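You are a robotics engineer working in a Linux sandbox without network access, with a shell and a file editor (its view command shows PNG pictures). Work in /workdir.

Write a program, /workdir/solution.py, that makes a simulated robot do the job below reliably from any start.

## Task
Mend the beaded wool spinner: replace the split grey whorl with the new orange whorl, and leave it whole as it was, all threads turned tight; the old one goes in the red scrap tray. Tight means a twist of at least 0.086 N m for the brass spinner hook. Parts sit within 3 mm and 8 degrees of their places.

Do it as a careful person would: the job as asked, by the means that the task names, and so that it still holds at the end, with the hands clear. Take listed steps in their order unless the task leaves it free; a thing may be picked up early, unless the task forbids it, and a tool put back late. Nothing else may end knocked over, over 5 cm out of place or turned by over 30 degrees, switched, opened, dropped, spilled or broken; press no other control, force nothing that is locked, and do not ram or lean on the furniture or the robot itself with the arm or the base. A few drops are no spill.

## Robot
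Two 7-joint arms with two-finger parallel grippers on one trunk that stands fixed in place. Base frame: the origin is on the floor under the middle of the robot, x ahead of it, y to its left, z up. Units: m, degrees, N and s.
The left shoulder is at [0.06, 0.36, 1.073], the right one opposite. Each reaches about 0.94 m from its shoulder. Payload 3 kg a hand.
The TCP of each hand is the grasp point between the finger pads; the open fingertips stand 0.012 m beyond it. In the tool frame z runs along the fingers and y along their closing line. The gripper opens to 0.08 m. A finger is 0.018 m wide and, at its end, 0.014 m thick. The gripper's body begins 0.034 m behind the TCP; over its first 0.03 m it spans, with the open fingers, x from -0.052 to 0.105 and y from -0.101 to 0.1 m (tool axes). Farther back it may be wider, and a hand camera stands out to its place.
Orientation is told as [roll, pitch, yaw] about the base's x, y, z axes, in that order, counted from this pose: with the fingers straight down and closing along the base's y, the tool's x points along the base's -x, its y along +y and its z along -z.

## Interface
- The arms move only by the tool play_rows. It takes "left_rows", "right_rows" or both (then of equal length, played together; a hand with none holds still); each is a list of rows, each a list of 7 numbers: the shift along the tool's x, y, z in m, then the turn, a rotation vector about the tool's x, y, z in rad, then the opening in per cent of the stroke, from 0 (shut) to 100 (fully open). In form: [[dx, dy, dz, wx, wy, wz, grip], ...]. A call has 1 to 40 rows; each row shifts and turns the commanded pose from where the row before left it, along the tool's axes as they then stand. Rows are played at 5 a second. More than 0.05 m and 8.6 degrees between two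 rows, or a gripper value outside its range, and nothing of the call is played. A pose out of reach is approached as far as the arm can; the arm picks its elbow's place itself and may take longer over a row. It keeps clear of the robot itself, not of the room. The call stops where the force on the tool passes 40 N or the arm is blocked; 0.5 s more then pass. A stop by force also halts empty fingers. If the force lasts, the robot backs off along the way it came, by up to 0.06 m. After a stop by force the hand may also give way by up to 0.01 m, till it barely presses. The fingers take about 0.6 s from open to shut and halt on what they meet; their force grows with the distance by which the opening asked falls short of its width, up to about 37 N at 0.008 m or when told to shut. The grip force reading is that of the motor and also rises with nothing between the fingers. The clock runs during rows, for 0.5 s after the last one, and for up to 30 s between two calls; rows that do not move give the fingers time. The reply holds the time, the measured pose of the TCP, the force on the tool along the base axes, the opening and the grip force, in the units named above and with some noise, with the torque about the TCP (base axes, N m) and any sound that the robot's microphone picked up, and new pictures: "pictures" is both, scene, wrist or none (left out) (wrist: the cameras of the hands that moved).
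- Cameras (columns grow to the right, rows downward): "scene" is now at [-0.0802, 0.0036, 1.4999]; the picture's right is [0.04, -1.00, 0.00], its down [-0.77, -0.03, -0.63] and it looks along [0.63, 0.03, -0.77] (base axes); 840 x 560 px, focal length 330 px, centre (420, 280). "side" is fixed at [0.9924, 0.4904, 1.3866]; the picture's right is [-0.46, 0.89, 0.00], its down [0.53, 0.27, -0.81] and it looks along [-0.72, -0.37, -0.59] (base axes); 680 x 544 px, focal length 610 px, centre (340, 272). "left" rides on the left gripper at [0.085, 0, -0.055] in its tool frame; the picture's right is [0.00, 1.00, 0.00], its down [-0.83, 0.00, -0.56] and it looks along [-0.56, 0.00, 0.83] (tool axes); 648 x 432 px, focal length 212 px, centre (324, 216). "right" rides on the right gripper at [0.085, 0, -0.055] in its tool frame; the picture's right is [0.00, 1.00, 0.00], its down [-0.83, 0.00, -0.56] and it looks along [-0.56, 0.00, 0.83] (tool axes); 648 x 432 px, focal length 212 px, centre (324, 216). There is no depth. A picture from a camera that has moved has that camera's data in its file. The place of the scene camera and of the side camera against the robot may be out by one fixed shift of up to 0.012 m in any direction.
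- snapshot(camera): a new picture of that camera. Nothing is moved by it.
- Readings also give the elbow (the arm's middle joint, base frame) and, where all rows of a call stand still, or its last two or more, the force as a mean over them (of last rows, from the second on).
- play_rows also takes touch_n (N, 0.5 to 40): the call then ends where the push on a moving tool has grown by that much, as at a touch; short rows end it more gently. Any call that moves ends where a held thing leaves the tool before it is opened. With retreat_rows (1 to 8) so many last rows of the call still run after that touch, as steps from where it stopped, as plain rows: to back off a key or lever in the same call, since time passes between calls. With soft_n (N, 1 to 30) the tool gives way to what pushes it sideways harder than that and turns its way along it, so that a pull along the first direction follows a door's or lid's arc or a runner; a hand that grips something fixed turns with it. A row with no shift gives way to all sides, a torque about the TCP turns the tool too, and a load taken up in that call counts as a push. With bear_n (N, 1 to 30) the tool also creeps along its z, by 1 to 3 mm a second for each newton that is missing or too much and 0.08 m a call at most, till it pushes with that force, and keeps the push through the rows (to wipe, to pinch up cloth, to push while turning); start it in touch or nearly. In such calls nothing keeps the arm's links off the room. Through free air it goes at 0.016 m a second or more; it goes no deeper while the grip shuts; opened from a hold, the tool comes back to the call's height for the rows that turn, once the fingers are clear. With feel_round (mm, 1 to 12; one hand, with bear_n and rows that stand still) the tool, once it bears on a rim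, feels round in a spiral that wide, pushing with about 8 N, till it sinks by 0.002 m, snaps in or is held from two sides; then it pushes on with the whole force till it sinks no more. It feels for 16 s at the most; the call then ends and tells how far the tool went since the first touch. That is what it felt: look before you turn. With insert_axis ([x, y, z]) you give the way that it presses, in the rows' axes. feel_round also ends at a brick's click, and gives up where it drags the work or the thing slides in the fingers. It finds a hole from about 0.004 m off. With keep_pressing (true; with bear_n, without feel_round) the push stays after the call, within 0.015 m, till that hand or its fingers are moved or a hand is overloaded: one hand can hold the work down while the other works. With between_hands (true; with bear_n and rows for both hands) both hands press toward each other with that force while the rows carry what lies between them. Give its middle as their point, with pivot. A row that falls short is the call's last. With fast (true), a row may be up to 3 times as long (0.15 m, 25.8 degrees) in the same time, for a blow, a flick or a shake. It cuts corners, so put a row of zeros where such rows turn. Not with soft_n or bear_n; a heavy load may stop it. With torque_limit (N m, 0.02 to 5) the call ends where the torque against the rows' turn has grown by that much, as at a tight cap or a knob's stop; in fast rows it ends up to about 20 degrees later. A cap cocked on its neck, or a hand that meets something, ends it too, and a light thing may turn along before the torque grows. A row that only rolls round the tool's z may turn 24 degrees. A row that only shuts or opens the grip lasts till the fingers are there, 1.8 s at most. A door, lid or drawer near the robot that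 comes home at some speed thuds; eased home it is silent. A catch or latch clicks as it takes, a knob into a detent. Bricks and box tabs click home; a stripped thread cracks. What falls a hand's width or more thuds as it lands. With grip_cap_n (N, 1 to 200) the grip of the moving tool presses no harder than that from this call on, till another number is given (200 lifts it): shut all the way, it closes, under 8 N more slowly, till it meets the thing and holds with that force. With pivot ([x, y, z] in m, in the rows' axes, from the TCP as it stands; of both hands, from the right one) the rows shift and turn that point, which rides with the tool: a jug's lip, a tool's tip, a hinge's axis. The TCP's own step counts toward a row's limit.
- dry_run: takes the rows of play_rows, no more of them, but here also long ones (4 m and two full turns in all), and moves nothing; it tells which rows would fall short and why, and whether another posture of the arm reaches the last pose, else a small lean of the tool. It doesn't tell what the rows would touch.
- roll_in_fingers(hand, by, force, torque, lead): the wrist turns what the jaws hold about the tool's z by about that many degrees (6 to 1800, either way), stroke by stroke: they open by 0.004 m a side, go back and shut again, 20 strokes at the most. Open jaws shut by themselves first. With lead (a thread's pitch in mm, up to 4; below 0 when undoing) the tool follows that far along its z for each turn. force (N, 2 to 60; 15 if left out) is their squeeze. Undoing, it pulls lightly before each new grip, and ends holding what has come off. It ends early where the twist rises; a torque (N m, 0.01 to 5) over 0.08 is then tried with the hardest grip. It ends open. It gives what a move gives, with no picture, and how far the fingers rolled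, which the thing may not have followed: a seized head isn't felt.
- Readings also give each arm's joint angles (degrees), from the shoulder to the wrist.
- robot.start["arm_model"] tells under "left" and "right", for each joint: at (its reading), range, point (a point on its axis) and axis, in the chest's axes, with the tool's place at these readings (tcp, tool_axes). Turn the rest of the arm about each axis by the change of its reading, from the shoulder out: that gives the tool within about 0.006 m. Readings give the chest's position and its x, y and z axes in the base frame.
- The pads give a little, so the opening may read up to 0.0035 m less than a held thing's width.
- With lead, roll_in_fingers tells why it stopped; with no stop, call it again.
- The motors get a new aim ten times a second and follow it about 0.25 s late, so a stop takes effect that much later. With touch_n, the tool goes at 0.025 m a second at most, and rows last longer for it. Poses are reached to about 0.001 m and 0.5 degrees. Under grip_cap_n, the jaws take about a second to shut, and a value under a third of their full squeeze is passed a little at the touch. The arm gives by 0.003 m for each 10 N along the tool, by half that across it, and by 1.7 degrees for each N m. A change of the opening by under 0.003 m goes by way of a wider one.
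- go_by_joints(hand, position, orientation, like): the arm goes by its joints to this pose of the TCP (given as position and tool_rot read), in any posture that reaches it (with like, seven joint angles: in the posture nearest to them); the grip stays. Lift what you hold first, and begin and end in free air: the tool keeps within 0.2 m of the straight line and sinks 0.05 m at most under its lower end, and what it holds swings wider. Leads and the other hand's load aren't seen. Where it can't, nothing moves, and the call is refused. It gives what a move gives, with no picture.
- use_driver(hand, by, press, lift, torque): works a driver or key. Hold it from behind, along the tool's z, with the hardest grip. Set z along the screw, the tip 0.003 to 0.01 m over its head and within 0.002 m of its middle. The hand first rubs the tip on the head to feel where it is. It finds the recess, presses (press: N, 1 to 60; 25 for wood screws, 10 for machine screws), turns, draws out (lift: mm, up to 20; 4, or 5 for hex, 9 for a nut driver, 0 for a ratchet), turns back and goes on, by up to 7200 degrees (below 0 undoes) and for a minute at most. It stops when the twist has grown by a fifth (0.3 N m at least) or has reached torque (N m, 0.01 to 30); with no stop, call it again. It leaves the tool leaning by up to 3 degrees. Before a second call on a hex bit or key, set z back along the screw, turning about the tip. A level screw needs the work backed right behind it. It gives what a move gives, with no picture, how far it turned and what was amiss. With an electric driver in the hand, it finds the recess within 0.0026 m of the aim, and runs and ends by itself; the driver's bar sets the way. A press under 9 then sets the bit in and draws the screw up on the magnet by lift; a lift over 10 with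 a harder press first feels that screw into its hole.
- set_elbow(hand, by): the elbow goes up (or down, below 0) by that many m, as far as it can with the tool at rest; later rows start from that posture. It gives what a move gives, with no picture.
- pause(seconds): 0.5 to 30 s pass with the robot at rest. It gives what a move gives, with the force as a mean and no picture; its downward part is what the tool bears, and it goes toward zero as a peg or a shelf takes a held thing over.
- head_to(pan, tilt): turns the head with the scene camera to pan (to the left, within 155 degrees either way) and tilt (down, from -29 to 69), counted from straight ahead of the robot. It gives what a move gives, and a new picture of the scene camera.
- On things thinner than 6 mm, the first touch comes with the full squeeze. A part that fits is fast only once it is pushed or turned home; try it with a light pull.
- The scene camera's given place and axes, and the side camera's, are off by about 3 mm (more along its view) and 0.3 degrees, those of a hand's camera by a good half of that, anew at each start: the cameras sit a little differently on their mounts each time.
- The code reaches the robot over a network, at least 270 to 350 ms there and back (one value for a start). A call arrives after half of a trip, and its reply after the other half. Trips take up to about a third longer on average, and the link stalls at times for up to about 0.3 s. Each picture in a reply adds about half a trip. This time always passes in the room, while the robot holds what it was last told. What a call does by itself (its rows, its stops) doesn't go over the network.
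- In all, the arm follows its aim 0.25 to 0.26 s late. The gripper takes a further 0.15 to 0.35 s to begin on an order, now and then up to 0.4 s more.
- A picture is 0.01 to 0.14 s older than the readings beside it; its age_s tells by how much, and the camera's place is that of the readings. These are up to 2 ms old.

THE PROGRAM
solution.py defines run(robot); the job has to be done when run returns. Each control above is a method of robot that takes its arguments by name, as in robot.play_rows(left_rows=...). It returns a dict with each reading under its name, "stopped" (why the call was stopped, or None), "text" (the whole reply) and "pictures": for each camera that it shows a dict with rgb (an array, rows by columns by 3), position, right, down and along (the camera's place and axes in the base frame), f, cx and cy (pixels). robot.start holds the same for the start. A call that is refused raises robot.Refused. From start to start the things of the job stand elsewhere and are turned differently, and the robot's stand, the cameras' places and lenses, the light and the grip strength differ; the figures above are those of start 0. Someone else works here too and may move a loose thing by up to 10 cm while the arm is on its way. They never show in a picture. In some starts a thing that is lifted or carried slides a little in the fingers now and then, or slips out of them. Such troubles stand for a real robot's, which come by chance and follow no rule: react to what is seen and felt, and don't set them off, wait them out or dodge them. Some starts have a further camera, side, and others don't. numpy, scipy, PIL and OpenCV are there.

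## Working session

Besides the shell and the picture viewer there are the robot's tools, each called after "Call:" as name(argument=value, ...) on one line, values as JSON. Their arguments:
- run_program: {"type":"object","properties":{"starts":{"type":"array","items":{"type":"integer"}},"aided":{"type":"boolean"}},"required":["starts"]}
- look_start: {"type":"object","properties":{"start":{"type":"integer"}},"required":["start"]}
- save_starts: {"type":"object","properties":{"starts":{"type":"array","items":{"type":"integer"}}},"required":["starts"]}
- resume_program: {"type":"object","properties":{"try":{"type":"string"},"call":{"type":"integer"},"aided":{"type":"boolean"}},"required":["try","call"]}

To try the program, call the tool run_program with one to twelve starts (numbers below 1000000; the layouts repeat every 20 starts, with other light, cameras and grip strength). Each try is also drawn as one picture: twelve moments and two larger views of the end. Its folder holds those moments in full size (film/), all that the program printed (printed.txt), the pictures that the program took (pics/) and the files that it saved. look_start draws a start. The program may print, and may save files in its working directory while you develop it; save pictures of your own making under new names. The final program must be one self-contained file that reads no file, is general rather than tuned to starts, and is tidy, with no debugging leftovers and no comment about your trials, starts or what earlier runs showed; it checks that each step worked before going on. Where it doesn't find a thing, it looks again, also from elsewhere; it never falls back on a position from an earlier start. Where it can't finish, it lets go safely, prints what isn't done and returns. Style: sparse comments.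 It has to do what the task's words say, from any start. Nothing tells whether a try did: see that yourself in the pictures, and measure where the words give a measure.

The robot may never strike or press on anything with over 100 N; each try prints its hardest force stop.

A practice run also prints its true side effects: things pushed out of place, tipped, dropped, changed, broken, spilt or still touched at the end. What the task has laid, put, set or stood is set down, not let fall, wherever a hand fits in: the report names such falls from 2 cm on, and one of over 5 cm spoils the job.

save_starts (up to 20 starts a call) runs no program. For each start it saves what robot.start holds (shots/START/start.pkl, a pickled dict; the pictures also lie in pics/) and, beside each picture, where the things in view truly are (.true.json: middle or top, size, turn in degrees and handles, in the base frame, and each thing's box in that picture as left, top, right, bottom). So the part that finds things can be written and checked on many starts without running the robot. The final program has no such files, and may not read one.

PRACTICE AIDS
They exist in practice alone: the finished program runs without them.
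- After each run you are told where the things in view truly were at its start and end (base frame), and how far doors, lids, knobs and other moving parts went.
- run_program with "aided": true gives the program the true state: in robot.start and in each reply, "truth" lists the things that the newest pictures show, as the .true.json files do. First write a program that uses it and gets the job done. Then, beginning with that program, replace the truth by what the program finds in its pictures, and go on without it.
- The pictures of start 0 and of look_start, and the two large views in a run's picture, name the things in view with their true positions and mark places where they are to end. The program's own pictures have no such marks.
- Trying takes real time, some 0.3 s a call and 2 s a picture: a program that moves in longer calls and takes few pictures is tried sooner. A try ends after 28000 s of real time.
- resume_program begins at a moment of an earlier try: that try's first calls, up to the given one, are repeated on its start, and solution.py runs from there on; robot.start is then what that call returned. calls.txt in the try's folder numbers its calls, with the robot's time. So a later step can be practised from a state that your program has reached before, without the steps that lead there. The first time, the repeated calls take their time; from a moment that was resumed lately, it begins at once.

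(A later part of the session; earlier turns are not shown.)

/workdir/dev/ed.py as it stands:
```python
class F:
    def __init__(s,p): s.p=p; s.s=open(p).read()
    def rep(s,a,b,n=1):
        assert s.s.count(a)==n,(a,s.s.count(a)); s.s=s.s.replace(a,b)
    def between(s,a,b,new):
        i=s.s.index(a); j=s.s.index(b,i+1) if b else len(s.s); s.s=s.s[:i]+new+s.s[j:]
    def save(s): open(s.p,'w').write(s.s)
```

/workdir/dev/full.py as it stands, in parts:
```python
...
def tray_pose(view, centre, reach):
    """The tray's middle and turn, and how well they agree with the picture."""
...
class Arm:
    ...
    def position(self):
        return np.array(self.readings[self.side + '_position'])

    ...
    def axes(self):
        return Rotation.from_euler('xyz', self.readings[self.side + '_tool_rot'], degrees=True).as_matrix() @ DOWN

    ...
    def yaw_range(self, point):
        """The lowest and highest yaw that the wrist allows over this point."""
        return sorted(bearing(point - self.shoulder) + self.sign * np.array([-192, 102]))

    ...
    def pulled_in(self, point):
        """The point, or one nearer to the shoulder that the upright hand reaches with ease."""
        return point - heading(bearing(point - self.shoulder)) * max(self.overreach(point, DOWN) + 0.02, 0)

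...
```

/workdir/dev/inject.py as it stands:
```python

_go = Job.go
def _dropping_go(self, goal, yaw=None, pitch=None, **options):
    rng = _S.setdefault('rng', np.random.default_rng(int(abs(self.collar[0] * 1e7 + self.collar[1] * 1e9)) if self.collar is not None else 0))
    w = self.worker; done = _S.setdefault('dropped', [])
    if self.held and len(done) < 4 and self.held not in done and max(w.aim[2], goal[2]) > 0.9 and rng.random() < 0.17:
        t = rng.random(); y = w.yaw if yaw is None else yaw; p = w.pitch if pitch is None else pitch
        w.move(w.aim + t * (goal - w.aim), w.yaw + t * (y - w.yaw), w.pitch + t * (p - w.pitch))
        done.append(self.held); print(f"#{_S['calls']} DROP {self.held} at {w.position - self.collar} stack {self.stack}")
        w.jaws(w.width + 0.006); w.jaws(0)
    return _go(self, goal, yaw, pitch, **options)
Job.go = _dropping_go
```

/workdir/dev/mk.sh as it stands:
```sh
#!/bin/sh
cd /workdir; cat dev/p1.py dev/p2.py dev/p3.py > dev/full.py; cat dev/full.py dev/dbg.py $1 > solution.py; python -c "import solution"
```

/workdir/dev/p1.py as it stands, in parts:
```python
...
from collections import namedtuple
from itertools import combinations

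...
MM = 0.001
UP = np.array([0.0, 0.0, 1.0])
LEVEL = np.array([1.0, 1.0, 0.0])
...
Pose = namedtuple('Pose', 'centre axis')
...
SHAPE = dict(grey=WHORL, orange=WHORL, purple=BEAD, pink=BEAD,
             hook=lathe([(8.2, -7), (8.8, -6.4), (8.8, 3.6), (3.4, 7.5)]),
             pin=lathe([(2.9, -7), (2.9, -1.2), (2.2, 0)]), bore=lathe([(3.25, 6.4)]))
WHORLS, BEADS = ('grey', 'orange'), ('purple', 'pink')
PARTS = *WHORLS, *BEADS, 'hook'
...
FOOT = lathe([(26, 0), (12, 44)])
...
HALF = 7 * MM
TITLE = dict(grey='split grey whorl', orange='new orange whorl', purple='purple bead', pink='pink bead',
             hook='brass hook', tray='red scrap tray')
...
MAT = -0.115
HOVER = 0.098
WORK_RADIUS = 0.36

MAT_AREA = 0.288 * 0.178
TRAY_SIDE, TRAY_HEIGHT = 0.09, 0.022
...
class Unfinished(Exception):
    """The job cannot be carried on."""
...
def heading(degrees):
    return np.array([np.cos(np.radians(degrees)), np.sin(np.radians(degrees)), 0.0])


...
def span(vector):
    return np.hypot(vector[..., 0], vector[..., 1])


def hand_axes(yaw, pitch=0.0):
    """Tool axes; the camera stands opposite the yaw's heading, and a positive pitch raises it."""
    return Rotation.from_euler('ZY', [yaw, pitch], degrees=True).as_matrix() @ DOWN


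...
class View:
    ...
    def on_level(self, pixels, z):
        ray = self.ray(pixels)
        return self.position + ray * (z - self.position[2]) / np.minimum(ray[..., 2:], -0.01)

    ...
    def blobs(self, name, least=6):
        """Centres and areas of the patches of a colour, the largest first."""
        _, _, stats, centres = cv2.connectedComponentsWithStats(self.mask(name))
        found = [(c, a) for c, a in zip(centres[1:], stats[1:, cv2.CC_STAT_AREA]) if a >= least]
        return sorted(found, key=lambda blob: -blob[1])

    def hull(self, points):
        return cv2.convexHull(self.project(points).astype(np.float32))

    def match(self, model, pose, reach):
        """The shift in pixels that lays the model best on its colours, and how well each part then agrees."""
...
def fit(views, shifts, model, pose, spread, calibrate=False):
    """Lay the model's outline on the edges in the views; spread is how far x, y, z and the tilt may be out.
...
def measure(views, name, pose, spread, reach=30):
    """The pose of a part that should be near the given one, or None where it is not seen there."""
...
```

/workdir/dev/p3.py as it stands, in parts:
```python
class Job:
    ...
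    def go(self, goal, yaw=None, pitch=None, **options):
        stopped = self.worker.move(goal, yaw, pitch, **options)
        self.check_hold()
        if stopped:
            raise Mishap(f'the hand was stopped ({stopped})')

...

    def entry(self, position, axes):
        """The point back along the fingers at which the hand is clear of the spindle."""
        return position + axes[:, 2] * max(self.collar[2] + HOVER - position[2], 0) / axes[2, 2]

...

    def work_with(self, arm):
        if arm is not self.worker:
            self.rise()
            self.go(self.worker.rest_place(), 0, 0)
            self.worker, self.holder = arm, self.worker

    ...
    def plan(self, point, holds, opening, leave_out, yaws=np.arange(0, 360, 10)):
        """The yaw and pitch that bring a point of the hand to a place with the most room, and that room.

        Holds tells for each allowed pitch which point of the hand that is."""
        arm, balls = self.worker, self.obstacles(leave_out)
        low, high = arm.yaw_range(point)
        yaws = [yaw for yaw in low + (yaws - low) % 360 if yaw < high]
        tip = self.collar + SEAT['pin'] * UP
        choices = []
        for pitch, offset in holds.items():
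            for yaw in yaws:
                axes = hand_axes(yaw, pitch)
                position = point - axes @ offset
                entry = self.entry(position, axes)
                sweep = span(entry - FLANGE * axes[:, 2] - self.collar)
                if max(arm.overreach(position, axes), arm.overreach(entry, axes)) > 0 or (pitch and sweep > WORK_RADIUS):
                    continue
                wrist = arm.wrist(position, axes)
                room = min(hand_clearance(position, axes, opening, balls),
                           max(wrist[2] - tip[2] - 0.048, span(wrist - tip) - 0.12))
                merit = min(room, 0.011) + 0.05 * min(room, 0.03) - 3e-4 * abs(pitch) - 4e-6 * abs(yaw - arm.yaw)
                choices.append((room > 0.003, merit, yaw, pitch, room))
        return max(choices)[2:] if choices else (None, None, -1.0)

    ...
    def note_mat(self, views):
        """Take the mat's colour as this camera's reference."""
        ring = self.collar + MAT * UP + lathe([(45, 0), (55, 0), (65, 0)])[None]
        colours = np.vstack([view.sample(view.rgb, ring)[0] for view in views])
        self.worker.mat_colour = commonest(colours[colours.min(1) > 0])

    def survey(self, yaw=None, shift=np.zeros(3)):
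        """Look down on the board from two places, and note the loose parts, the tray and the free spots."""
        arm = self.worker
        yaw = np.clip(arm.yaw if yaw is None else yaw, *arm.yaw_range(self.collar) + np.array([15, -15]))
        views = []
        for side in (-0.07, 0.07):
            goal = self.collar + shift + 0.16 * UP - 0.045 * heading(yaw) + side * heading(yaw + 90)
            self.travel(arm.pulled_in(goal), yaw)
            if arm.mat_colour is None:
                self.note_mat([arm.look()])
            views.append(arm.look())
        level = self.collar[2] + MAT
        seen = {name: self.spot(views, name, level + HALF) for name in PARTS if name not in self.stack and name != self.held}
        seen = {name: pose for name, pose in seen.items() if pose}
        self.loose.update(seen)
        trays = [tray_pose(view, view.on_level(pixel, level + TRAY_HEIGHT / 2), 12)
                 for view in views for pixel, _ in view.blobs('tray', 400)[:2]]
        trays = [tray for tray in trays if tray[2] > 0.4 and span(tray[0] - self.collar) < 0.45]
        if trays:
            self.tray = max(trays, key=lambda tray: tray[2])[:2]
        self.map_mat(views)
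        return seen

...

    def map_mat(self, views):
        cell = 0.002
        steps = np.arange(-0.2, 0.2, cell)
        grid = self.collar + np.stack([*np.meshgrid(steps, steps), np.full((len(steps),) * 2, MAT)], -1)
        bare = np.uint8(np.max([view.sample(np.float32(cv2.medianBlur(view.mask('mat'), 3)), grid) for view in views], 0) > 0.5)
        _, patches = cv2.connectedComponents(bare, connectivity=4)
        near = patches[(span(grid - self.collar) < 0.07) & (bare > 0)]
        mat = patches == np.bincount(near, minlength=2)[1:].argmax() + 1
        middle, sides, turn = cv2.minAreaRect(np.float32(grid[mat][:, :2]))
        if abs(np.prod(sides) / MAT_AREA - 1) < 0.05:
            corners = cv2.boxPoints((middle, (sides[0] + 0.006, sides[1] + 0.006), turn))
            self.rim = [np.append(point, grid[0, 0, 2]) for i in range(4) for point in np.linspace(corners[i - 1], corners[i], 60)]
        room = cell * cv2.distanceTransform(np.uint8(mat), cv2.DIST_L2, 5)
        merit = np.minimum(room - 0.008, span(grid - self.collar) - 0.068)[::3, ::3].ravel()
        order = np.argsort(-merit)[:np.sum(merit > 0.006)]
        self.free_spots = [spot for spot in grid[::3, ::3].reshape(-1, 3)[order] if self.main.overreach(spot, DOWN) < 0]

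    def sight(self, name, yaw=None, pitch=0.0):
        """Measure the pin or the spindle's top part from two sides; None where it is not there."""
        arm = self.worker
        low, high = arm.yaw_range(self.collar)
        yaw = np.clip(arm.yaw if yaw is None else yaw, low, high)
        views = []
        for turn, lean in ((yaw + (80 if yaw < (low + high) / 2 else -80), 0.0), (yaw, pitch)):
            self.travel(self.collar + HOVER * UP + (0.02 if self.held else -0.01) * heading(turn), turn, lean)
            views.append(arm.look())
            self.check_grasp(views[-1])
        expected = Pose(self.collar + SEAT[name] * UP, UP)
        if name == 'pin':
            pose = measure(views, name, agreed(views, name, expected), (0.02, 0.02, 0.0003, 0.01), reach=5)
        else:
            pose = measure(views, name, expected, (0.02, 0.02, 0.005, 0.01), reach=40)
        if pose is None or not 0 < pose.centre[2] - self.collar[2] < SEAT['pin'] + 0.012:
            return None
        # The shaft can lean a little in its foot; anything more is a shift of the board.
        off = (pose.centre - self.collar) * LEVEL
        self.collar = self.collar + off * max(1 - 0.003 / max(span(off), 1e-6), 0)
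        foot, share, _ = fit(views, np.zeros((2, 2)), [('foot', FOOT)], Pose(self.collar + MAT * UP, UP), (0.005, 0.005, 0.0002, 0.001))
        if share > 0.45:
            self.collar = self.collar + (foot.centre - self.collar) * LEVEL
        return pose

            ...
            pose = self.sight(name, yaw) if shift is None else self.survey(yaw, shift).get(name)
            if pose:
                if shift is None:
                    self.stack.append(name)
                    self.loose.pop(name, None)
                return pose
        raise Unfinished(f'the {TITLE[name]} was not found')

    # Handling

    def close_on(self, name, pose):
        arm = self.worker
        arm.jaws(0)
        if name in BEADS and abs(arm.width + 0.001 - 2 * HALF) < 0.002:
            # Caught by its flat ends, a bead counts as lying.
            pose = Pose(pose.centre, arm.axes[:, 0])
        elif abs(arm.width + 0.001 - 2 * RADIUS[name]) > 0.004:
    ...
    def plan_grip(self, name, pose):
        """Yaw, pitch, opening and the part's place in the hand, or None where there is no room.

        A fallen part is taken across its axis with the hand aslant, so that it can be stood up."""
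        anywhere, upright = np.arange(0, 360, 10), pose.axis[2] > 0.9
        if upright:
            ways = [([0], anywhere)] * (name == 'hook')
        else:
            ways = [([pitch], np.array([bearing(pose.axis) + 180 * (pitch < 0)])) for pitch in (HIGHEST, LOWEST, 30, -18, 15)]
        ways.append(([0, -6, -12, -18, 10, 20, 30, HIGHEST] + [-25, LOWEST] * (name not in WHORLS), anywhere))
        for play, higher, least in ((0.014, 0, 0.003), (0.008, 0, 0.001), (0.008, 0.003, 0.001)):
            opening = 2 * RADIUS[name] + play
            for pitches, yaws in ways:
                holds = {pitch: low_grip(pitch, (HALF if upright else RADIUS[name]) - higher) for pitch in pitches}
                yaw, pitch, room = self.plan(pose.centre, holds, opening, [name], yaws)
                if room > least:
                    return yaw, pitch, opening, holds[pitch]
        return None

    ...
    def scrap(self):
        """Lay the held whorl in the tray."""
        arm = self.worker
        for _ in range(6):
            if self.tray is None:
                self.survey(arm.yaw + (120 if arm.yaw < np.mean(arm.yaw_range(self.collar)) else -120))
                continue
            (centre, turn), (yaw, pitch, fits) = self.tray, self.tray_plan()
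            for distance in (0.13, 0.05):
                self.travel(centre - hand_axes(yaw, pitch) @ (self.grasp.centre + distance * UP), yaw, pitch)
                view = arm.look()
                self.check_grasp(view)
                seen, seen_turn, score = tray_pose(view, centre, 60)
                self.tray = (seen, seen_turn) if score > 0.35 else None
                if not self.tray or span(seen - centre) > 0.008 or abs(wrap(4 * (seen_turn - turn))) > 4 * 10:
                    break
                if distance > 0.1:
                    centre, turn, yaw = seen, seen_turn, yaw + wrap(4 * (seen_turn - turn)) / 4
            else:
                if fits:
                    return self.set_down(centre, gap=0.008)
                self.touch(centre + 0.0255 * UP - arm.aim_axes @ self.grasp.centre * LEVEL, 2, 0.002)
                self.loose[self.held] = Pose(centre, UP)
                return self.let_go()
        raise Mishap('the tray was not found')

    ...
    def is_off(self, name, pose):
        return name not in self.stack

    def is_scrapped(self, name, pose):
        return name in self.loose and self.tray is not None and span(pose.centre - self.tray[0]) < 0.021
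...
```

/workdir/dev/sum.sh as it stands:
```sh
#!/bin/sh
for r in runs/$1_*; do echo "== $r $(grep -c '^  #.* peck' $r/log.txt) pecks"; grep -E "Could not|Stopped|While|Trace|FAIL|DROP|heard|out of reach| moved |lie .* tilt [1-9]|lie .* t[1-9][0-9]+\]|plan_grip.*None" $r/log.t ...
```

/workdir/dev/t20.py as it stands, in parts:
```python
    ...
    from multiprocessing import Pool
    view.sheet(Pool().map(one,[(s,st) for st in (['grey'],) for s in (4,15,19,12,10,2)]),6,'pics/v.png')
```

```bash
cd /workdir; for i in 1 2 3; do cp dev/p$i.py dev/p${i}_v4.bak; done; python - <<'E'
import sys; sys.path.insert(0,'dev')
from ed import F
f=F('dev/p3.py')
f.between("    def entry(self","    def work_with(",'''    def way_out(self, position, axes):
        """Two points: back along the fingers up to the collar's level, then straight up till clear of the spindle."""
        bend = position + axes[:, 2] * max(self.collar[2] - position[2], 0) / axes[2, 2]
        return bend, bend + max(self.collar[2] + HOVER - bend[2], 0) * UP

    def rise(self):
        arm = self.worker
        if self.collar is not None:
            for point in self.way_out(arm.aim, arm.aim_axes):
                if point[2] > arm.aim[2] + 3 * MM:
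                    self.go(point, step=0.025)

    def travel(self, goal, yaw, pitch=0.0):
        """Go over everything to a pose."""
        arm, (bend, entry) = self.worker, self.way_out(goal, hand_axes(yaw, pitch))
        self.rise()
        if max(abs(pitch), abs(arm.pitch)) > 5 and abs(yaw - arm.yaw) > 30:
            self.go(arm.pulled_in(self.collar + HOVER * UP), pitch=0)
            self.go(arm.aim, yaw)
        try:
            self.go(entry, yaw, pitch)
            for point in (bend, goal) if span(bend - goal) > MM else (goal,):
                if point[2] < arm.aim[2] - 0.1 * MM:
                    self.go(point, touch_n=8)
        except FellShort:
            self.bumps.append(bend)
            raise

''')
f.rep("entry = self.entry(position, axes)","entry = self.way_out(position, axes)[1]")
f.between("    def survey(self","    def map_mat(",'''    def survey(self, turn=0, shift=np.zeros(3)):
        """Look down on the board from three sides, and note the loose parts, the tray and the free spots."""
        arm = self.worker
        low, high = arm.yaw_range(self.collar + shift)
        views = []
        for yaw in sorted(turn + np.linspace(low + 50, high - 50, 3), reverse=bool(arm.yaw > (low + high) / 2)):
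            self.travel(arm.pulled_in(self.collar + shift + 0.16 * UP - 0.045 * heading(yaw)), yaw)
            if arm.mat_colour is None:
                self.note_mat([arm.look()])
            views.append(arm.look())
        seen = {name: self.spot(views, name) for name in PARTS if name not in self.stack and name != self.held}
        seen = {name: pose for name, pose in seen.items() if pose}
        self.loose.update(seen)
        trays = [tray_pose(view, view.on_level(pixel, self.collar[2] + MAT + TRAY_HEIGHT / 2), 12)
                 for view in views for pixel, _ in view.blobs('tray', 400)[:2]]
        trays = [tray for tray in trays if tray[2] > 0.4 and span(tray[0] - self.collar) < 0.45]
        if trays:
            self.tray = max(trays, key=lambda tray: tray[2])[:2]
        self.map_mat(views)
        return seen

    def spot(self, views, name):
        """Where at least two views show a part lying: on the table, or on the spindle's whorl."""
        levels = [(MAT + HALF, 0.028, 0.5)]
        if self.stack and name not in WHORLS:
            levels.append((3 * HALF, ON_PIN, 0.032))
        best, best_score = None, 0
        for view, (height, nearest, farthest) in product(views, levels):
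            for pixel, area in view.blobs(name, 12)[:25]:
                pose = Pose(view.on_level(pixel, self.collar[2] + height), UP)
                size = area / max(cv2.contourArea(view.hull(pose.centre + SHAPE[name])), 1)
                if nearest < span(pose.centre - self.collar) < farthest and 0.3 < size < 1.8:
                    scores = {other: other.match([(name, SHAPE[name])], pose, 9)[1][0] for other in views}
                    agreeing = [other for other in views if scores[other] > 0.4]
                    if len(agreeing) > 1 and sum(scores.values()) > best_score:
                        pose = measure(agreeing, name, pose, (0.005, 0.005, 0.005, 0.003), reach=9)
                        if span(pose.centre - self.collar) > nearest:
                            best, best_score = pose, sum(scores.values())
        return best

''')
f.between("        # The shaft can lean a little","    # Handling",'''        # The shaft can lean a little in its foot; anything more is a shift of the board, if the foot bears that out.
        off = (pose.centre - self.collar) * LEVEL
        collar = self.collar + off * max(1 - 0.003 / max(span(off), 1e-6), 0)
        foot, share, _ = fit(views, np.zeros((2, 2)), [('foot', FOOT)], Pose(collar + MAT * UP, UP), (0.005, 0.005, 0.0002, 0.001))
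        if share > 0.42:
            self.collar = collar + (foot.centre - collar) * LEVEL
        elif span(off) < ON_PIN:
            self.collar = collar
        return pose if span(pose.centre - self.collar) < ON_PIN else None

    def find(self, name):
        """Look for a part where it ought to be, then from other sides, on the spindle and on the table."""
        def on_spindle(yaw=None):
            pose = self.sight(name, yaw)
            if pose:
                self.stack.append(name)
                self.loose.pop(name, None)
            return pose

        def lying(turn=0, shift=np.zeros(3)):
            return self.survey(turn, shift).get(name)

        low, high = self.worker.yaw_range(self.collar)
        last = (self.loose[name].centre - self.collar) * LEVEL if name in self.loose else np.zeros(3)
        looks = [lying, on_spindle, partial(lying, 40, last), partial(on_spindle, low + 20), partial(lying, -40),
                 partial(on_spindle, high - 20), *(partial(lying, 0, 0.14 * heading(side)) for side in range(0, 360, 90))]
        if name in self.stack:
            self.stack.remove(name)
            looks.insert(0, on_spindle)
        for look in looks:
            pose = look()
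            if pose:
                return pose
        raise Unfinished(f'the {TITLE[name]} was not found')

''')
f.rep("""        for _ in range(6):
            if self.tray is None:
                self.survey(arm.yaw + (120 if arm.yaw < np.mean(arm.yaw_range(self.collar)) else -120))
""","""        for survey_turn in (0, 0, 40, 40, -40, -40):
            if self.tray is None:
                self.survey(survey_turn)
""")
f.rep("""        return name not in self.stack

""","""        return name not in self.stack and pose.centre[2] < self.collar[2]

""")
f.rep("""        anywhere, upright = np.arange(0, 360, 10), pose.axis[2] > 0.9
""","""        anywhere, upright = np.arange(0, 360, 10), pose.axis[2] > 0.9
""")
f.save()
f=F('dev/p1.py')
f.rep("from itertools import combinations","from functools import partial\nfrom itertools import combinations, product")
f.rep("WORK_RADIUS = 0.36\n","WORK_RADIUS = 0.36\nON_PIN = 0.008\n")
f.save()
E
sh dev/mk.sh; sed -i 's/for s in (4,15,19,12,10,2)/for s in (4,15,19,12,16,2)/' dev/t20.py; time python dev/t20.py
```

```text
real	2m0.480s
user	3m47.228s
sys	0m0.099s
```

View /workdir/pics/v.png

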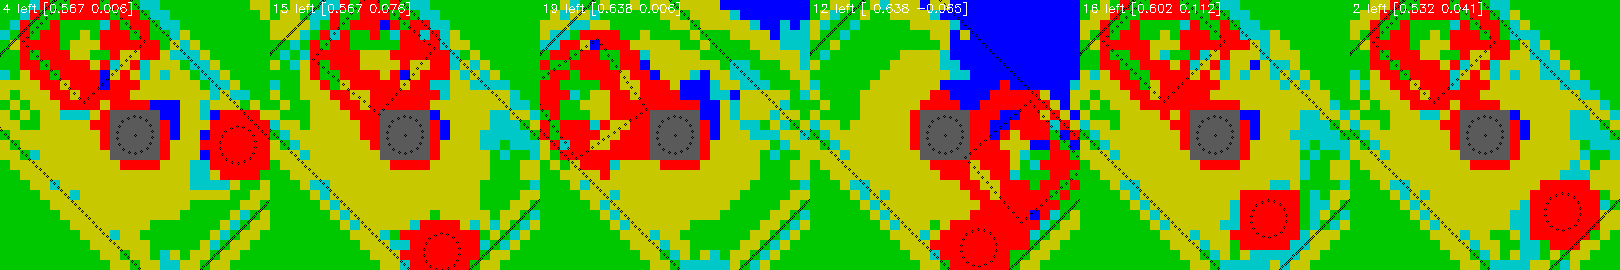

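```bash
cd /workdir; sh dev/mk.sh dev/inject.py
```

```text
(no output)
```

Call:
run_program(starts=[111,113,114,115,117,118], aided=true)

```text
start 111: the program ran to its end; ended at 1320 s after 719 calls; force stops 0; side effects: none; picture: runs/031_start111/film.png
truly, at the start (base frame, m): new orange whorl middle [0.618, 0.049, 0.755], turned 35.0 degrees; purple spinner bead middle [0.602, 0.112, 0.884], turned -135.0 degrees; pink spinner bead middle [0.602, 0.112, 0.898], turned -135.0 degrees; brass spinner hook middle [0.602, 0.112, 0.92], turned -135.0 degrees; split grey whorl middle [0.602, 0.112, 0.87], turned -135.0 degrees; red scrap tray inside top [0.666, 0.171, 0.752], turned 55.0 degrees; spinner shaft middle [0.602, 0.112, 0.83], turned -135.0 degrees; brown mending board middle [0.606, 0.115, 0.766], turned -135.0 degrees
truly, at the end (base frame, m): new orange whorl middle [0.605, 0.114, 0.87], turned -176.0 degrees; purple spinner bead middle [0.605, 0.114, 0.884], turned 66.0 degrees; pink spinner bead middle [0.604, 0.114, 0.898], turned 27.0 degrees; brass spinner hook middle [0.604, 0.114, 0.92], turned -69.0 degrees; split grey whorl middle [0.669, 0.174, 0.759], turned -137.0 degrees; red scrap tray inside top [0.667, 0.173, 0.752], turned 55.0 degrees; spinner shaft middle [0.604, 0.114, 0.83], turned -133.0 degrees; red scrap tray middle [0.667, 0.173, 0.759], turned 55.0 degrees; brown mending board middle [0.607, 0.117, 0.766], turned -135.0 degrees; yellow beaded t-shirt middle [0.883, 0.379, 0.762], its own corners (two of the hem, then the upper outer ends) [[0.811, 0.386, 0.756], [0.836, 0.407, 0.741], [0.865, 0.356, 0.741], [0.918, 0.49, 0.741]], the middle of its top edge [0.919, 0.366, 0.744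], 23% lying open
The spinner is mended.

calls 719 pics 151 sim 1318.8 real 1450

start 113: the program ran to its end; ended at 1297 s after 676 calls; force stops 0; side effects: none; picture: runs/031_start113/film.png
truly, at the start (base frame, m): new orange whorl middle [0.453, 0.054, 0.756], turned 79.0 degrees; purple spinner bead middle [0.567, 0.076, 0.884], turned -135.0 degrees; pink spinner bead middle [0.567, 0.076, 0.898], turned -135.0 degrees; brass spinner hook middle [0.567, 0.076, 0.92], turned -135.0 degrees; split grey whorl middle [0.567, 0.076, 0.87], turned -135.0 degrees; red scrap tray inside top [0.66, 0.127, 0.752], turned -135.0 degrees; spinner shaft middle [0.567, 0.076, 0.83], turned -135.0 degrees
truly, at the end (base frame, m): new orange whorl middle [0.568, 0.075, 0.87], turned 115.0 degrees; purple spinner bead middle [0.568, 0.075, 0.884], turned -13.0 degrees; pink spinner bead middle [0.568, 0.075, 0.898], turned -122.0 degrees; brass spinner hook middle [0.568, 0.075, 0.92], turned 90.0 degrees; split grey whorl middle [0.663, 0.126, 0.759], turned -140.0 degrees; red scrap tray inside top [0.661, 0.126, 0.752], turned -135.0 degrees; spinner shaft middle [0.568, 0.075, 0.83], turned -131.0 degrees; red scrap tray middle [0.661, 0.126, 0.759], turned -135.0 degrees; brown mending board middle [0.571, 0.078, 0.766], turned -135.0 degrees; yellow beaded t-shirt middle [0.848, 0.344, 0.762], its own corners (two of the hem, then the upper outer ends) [[0.776, 0.351, 0.756], [0.801, 0.371, 0.741], [0.83, 0.321, 0.741], [0.883, 0.454, 0.741]], the middle of its top edge [0.884, 0.33, 0.744], 23% lying open
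The spinner is mended.

calls 676 pics 150 sim 1295.8 real 1527

start 114: the program ran to its end; ended at 1064 s after 575 calls; force stops 0; side effects: sp split was dropped, not set down; picture: runs/031_start114/film.png
truly, at the start (base frame, m): new orange whorl middle [0.509, 0.037, 0.755], turned 31.0 degrees; purple spinner bead middle [0.602, 0.041, 0.884], turned -135.0 degrees; pink spinner bead middle [0.602, 0.041, 0.898], turned -135.0 degrees; brass spinner hook middle [0.602, 0.041, 0.92], turned -135.0 degrees; split grey whorl middle [0.602, 0.041, 0.87], turned -135.0 degrees; red scrap tray inside top [0.696, 0.092, 0.752], turned -135.0 degrees; spinner shaft middle [0.602, 0.041, 0.83], turned -135.0 degrees
truly, at the end (base frame, m): new orange whorl middle [0.603, 0.04, 0.87], turned 29.0 degrees; purple spinner bead middle [0.603, 0.04, 0.884], turned 46.0 degrees; pink spinner bead middle [0.603, 0.04, 0.898], turned -34.0 degrees; brass spinner hook middle [0.603, 0.04, 0.92], turned -67.0 degrees; split grey whorl middle [0.697, 0.092, 0.759], turned -153.0 degrees; red scrap tray inside top [0.696, 0.091, 0.752], turned -135.0 degrees; spinner shaft middle [0.603, 0.041, 0.83], turned -132.0 degrees; red scrap tray middle [0.696, 0.091, 0.759], turned -135.0 degrees; brown mending board middle [0.606, 0.044, 0.766], turned -135.0 degrees; yellow beaded t-shirt middle [0.883, 0.308, 0.762], its own corners (two of the hem, then the upper outer ends) [[0.811, 0.315, 0.756], [0.836, 0.336, 0.741], [0.865, 0.285, 0.741], [0.918, 0.419, 0.741]], the middle of its top edge [0.919, 0.295, 0.744], 23% lying open
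The spinner is mended.

calls 575 pics 113 sim 1062.8 real 1307

start 115: the program ran to its end; ended at 425 s after 237 calls; force stops 0; side effects: sp purple on the floor; picture: runs/031_start115/film.png
truly, at the start (base frame, m): new orange whorl middle [0.45, 0.039, 0.755], turned -4.0 degrees; purple spinner bead middle [0.567, 0.076, 0.884], turned -135.0 degrees; pink spinner bead middle [0.567, 0.076, 0.898], turned -135.0 degrees; brass spinner hook middle [0.567, 0.076, 0.92], turned -135.0 degrees; split grey whorl middle [0.567, 0.076, 0.87], turned -135.0 degrees; red scrap tray inside top [0.648, 0.107, 0.752], turned 50.0 degrees; spinner shaft middle [0.567, 0.076, 0.83], turned -135.0 degrees; brown mending board middle [0.571, 0.08, 0.766], turned -135.0 degrees; red scrap tray middle [0.648, 0.107, 0.759], turned 50.0 degrees
truly, at the end (base frame, m): new orange whorl middle [0.451, 0.04, 0.755], turned -4.0 degrees; purple spinner bead middle [0.331, 1.205, 0.009], turned -6.0 degrees; pink spinner bead middle [0.596, 0.175, 0.755], turned -31.0 degrees; brass spinner hook middle [0.529, -0.023, 0.763], turned 90.0 degrees; split grey whorl middle [0.568, 0.074, 0.87], turned -133.0 degrees; red scrap tray inside top [0.648, 0.108, 0.752], turned 50.0 degrees; spinner shaft middle [0.568, 0.075, 0.83], turned -133.0 degrees; brown mending board middle [0.571, 0.081, 0.766], turned -135.0 degrees; red scrap tray middle [0.648, 0.108, 0.759], turned 50.0 degrees
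Stopped: the purple bead was not found. Not done: take off the purple bead; lay the grey whorl in the tray; put on the new orange whorl; put on the purple bead; put on the pink bead; screw on the hook; tighten the hook; stand the spinner upright; see that the grey whorl lies in the tray.

calls 237 pics 60 sim 424.5 real 616

start 117: the program ran to its end; ended at 906 s after 490 calls; force stops 1, the hardest at 40 N; side effects: none; picture: runs/031_start117/film.png
truly, at the start (base frame, m): new orange whorl middle [0.549, 0.021, 0.755], turned 120.0 degrees; purple spinner bead middle [0.638, 0.076, 0.884], turned -135.0 degrees; pink spinner bead middle [0.638, 0.076, 0.898], turned -135.0 degrees; brass spinner hook middle [0.638, 0.076, 0.92], turned -135.0 degrees; split grey whorl middle [0.638, 0.076, 0.87], turned -135.0 degrees; red scrap tray inside top [0.731, 0.127, 0.752], turned -135.0 degrees; spinner shaft middle [0.638, 0.076, 0.83], turned -135.0 degrees; red scrap tray middle [0.731, 0.127, 0.759], turned -135.0 degrees
truly, at the end (base frame, m): new orange whorl middle [0.678, 0.083, 0.775], turned 149.0 degrees; purple spinner bead middle [0.641, 0.164, 0.755], turned 124.0 degrees; pink spinner bead middle [0.672, 0.189, 0.755], turned -33.0 degrees; brass spinner hook middle [0.604, -0.022, 0.763], turned 86.0 degrees; split grey whorl middle [0.719, 0.115, 0.759], turned -142.0 degrees; red scrap tray inside top [0.717, 0.121, 0.752], turned -120.0 degrees
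Stopped: could not put on the new orange whorl. Not done: put on the new orange whorl; put on the purple bead; put on the pink bead; screw on the hook; tighten the hook; stand the spinner upright; see that the grey whorl lies in the tray.

calls 490 pics 133 sim 905.9 real 971

start 118: the program ran to its end; ended at 676 s after 368 calls; force stops 0; side effects: sp whorl on the floor; picture: runs/031_start118/film.png
truly, at the start (base frame, m): new orange whorl middle [0.688, -0.031, 0.755], turned 82.0 degrees; purple spinner bead middle [0.747, -0.045, 0.884], turned -90.0 degrees; pink spinner bead middle [0.747, -0.045, 0.898], turned -90.0 degrees; brass spinner hook middle [0.747, -0.045, 0.92], turned -90.0 degrees; split grey whorl middle [0.747, -0.045, 0.87], turned -90.0 degrees; red scrap tray inside top [0.777, 0.057, 0.752], turned -90.0 degrees; spinner shaft middle [0.747, -0.045, 0.83], turned -90.0 degrees
truly, at the end (base frame, m): new orange whorl middle [-2.047, -1.486, 0.027], turned 30.0 degrees; purple spinner bead middle [0.699, 0.048, 0.755], turned -98.0 degrees; pink spinner bead middle [0.703, -0.143, 0.755], turned -14.0 degrees; brass spinner hook middle [0.792, -0.136, 0.763], turned 83.0 degrees; split grey whorl middle [0.779, 0.058, 0.759], turned 152.0 degrees; red scrap tray inside top [0.777, 0.057, 0.752], turned -90.0 degrees; spinner shaft middle [0.749, -0.045, 0.83], turned -91.0 degrees; brown mending board middle [0.747, -0.04, 0.766], turned -90.0 degrees; red scrap tray middle [0.777, 0.057, 0.759], turned -90.0 degrees
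Stopped: the new orange whorl was not found. Not done: put on the new orange whorl; put on the purple bead; put on the pink bead; screw on the hook; tighten the hook; stand the spinner upright; see that the grey whorl lies in the tray.

calls 368 pics 87 sim 674.9 real 811
```

```bash
cd /workdir; dev/sum.sh 031 150 60 | grep -v "heard\|no longer in the fingers" | awk '/^==/{n=0} n++<16'
```

```text
== runs/031_start111 7 pecks
#120 DROP hook at [-0.0007 -0.0003  0.077 ] stack ['grey', 'purple', 'pink']
  !! #126 hook moved [0.601 0.11  0.933] -> [0.581 0.068 0.757] tilt 90
#251 DROP orange at [-0.014  -0.0122  0.0976] stack []
  !! #257 hook moved [0.581 0.068 0.757] -> [0.595 0.069 0.757] tilt 90
  !! #257 orange moved [0.618 0.049 0.755] -> [0.617 0.064 0.764] tilt 24
#344 DROP purple at [-0.0524 -0.094   0.0538] stack ['orange']
  !! #350 purple moved [0.552 0.018 0.755] -> [0.542 0.045 0.755] tilt 0
#412 DROP pink at [-0.1008 -0.0328  0.1003] stack ['orange', 'purple']
  #471 lie hook tilt 90 az 90 [hook [0.595, 0.069, 0.757] y2.0 t90] views 2
  #479 lie hook tilt 90 az 90 [hook [0.595, 0.069, 0.757] y2.0 t90] views 4
  #515 lie hook tilt 90 az 50 [hook [0.57, 0.02, 0.757] y-39.0 t90] views 2
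  #523 lie hook tilt 90 az 50 [hook [0.57, 0.02, 0.757] y-39.0 t90] views 4
== runs/031_start113 3 pecks
#128 DROP hook at [-0.0152 -0.0367  0.098 ] stack ['grey', 'purple', 'pink']
  !! #134 hook moved [0.568 0.073 0.934] -> [0.553 0.038 0.763] tilt 0
#154 DROP pink at [-0.0025 -0.0005  0.076 ] stack ['grey', 'purple']
#281 DROP orange at [0.0006 0.0009 0.0985] stack []
  !! #287 orange moved [0.454 0.051 0.755] -> [0.567 0.075 0.87 ] tilt 0
#329 DROP purple at [ 0.0061 -0.0099  0.0998] stack ['orange']
  #351 plan_grip(purple,P([ 0.8001 -0.1679  0.747 ] [-0. -0.])) -> None 
  #365 lie purple tilt 0 az 0 [purple [0.8, -0.167, 0.747] y-20.0 t180] views 2
  #397 lie purple tilt 0 az 0 [purple [0.468, 0.036, 0.755] y-10.0 t180] views 2
== runs/031_start114 4 pecks
#225 DROP grey at [0.0947 0.0518 0.0814] stack []
#305 DROP purple at [-0.0007 -0.0078  0.0986] stack ['orange']
  !! #311 purple moved [ 0.528 -0.029  0.755] -> [ 0.527 -0.014  0.755] tilt 180
  #321 lie purple tilt 0 az 0 [purple [0.527, -0.014, 0.755] y47.0 t180] views 2
== runs/031_start115 0 pecks
#121 DROP hook at [-0.0367 -0.0973 -0.0131] stack ['grey', 'purple', 'pink']
  !! #129 hook moved [0.567 0.076 0.933] -> [ 0.529 -0.023  0.763] tilt 0
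#179 DROP purple at [0.0094 0.0294 0.1615] stack ['grey']
Stopped: the purple bead was not found. Not done: take off the purple bead; lay the grey whorl in the tray; put on the new orange whorl; put on the pu
== runs/031_start117 0 pecks
#182 DROP purple at [ 0.0016 -0.0001  0.0924] stack ['grey']
Could not take off the purple bead: there is no free spot for it. Trying again.
#264 DROP grey at [ 0.0938  0.05   -0.0203] stack []
#303 DROP orange at [0.019  0.0067 0.0984] stack []
Could not put on the new orange whorl: the hand fell short of its place. Trying again.
Could not put on the new orange whorl: the hand fell short of its place. Trying again.
Could not put on the new orange whorl: the hand met something on the way. Trying again.
Could not put on the new orange whorl: the fingers did not close on it. Trying again.
  !! #384 grey moved [0.73  0.128 0.759] -> [0.719 0.115 0.759] tilt 0
  !! #384 orange moved [0.685 0.087 0.768] -> [0.688 0.077 0.775] tilt 90
  !! #384 tray moved [0.731 0.127 0.759] -> [0.717 0.121 0.759] tilt 0
Could not put on the new orange whorl: the hand does not get to its place. Trying again.
  #427 plan_grip(orange,P([0.687  0.0768 0.7673] [-0. -0.])) -> None 
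  #428 plan_grip(orange,P([0.687  0.0768 0.7673] [-0. -0.])) -> None 
Could not put on the new orange whorl: there is no room for the hand. Trying again.
== runs/031_start118 0 pecks
#231 DROP grey at [-0.0007 -0.0001  0.0708] stack []
#310 DROP orange at [-0.0004 -0.0001  0.0994] stack []
  !! #318 orange moved [-1.635 -1.268  0.027] -> [-2.047 -1.486  0.027] tilt 91
Stopped: the new orange whorl was not found. Not done: put on the new orange whorl; put on the purple bead; put on the pink bead; screw on the hook; t
```

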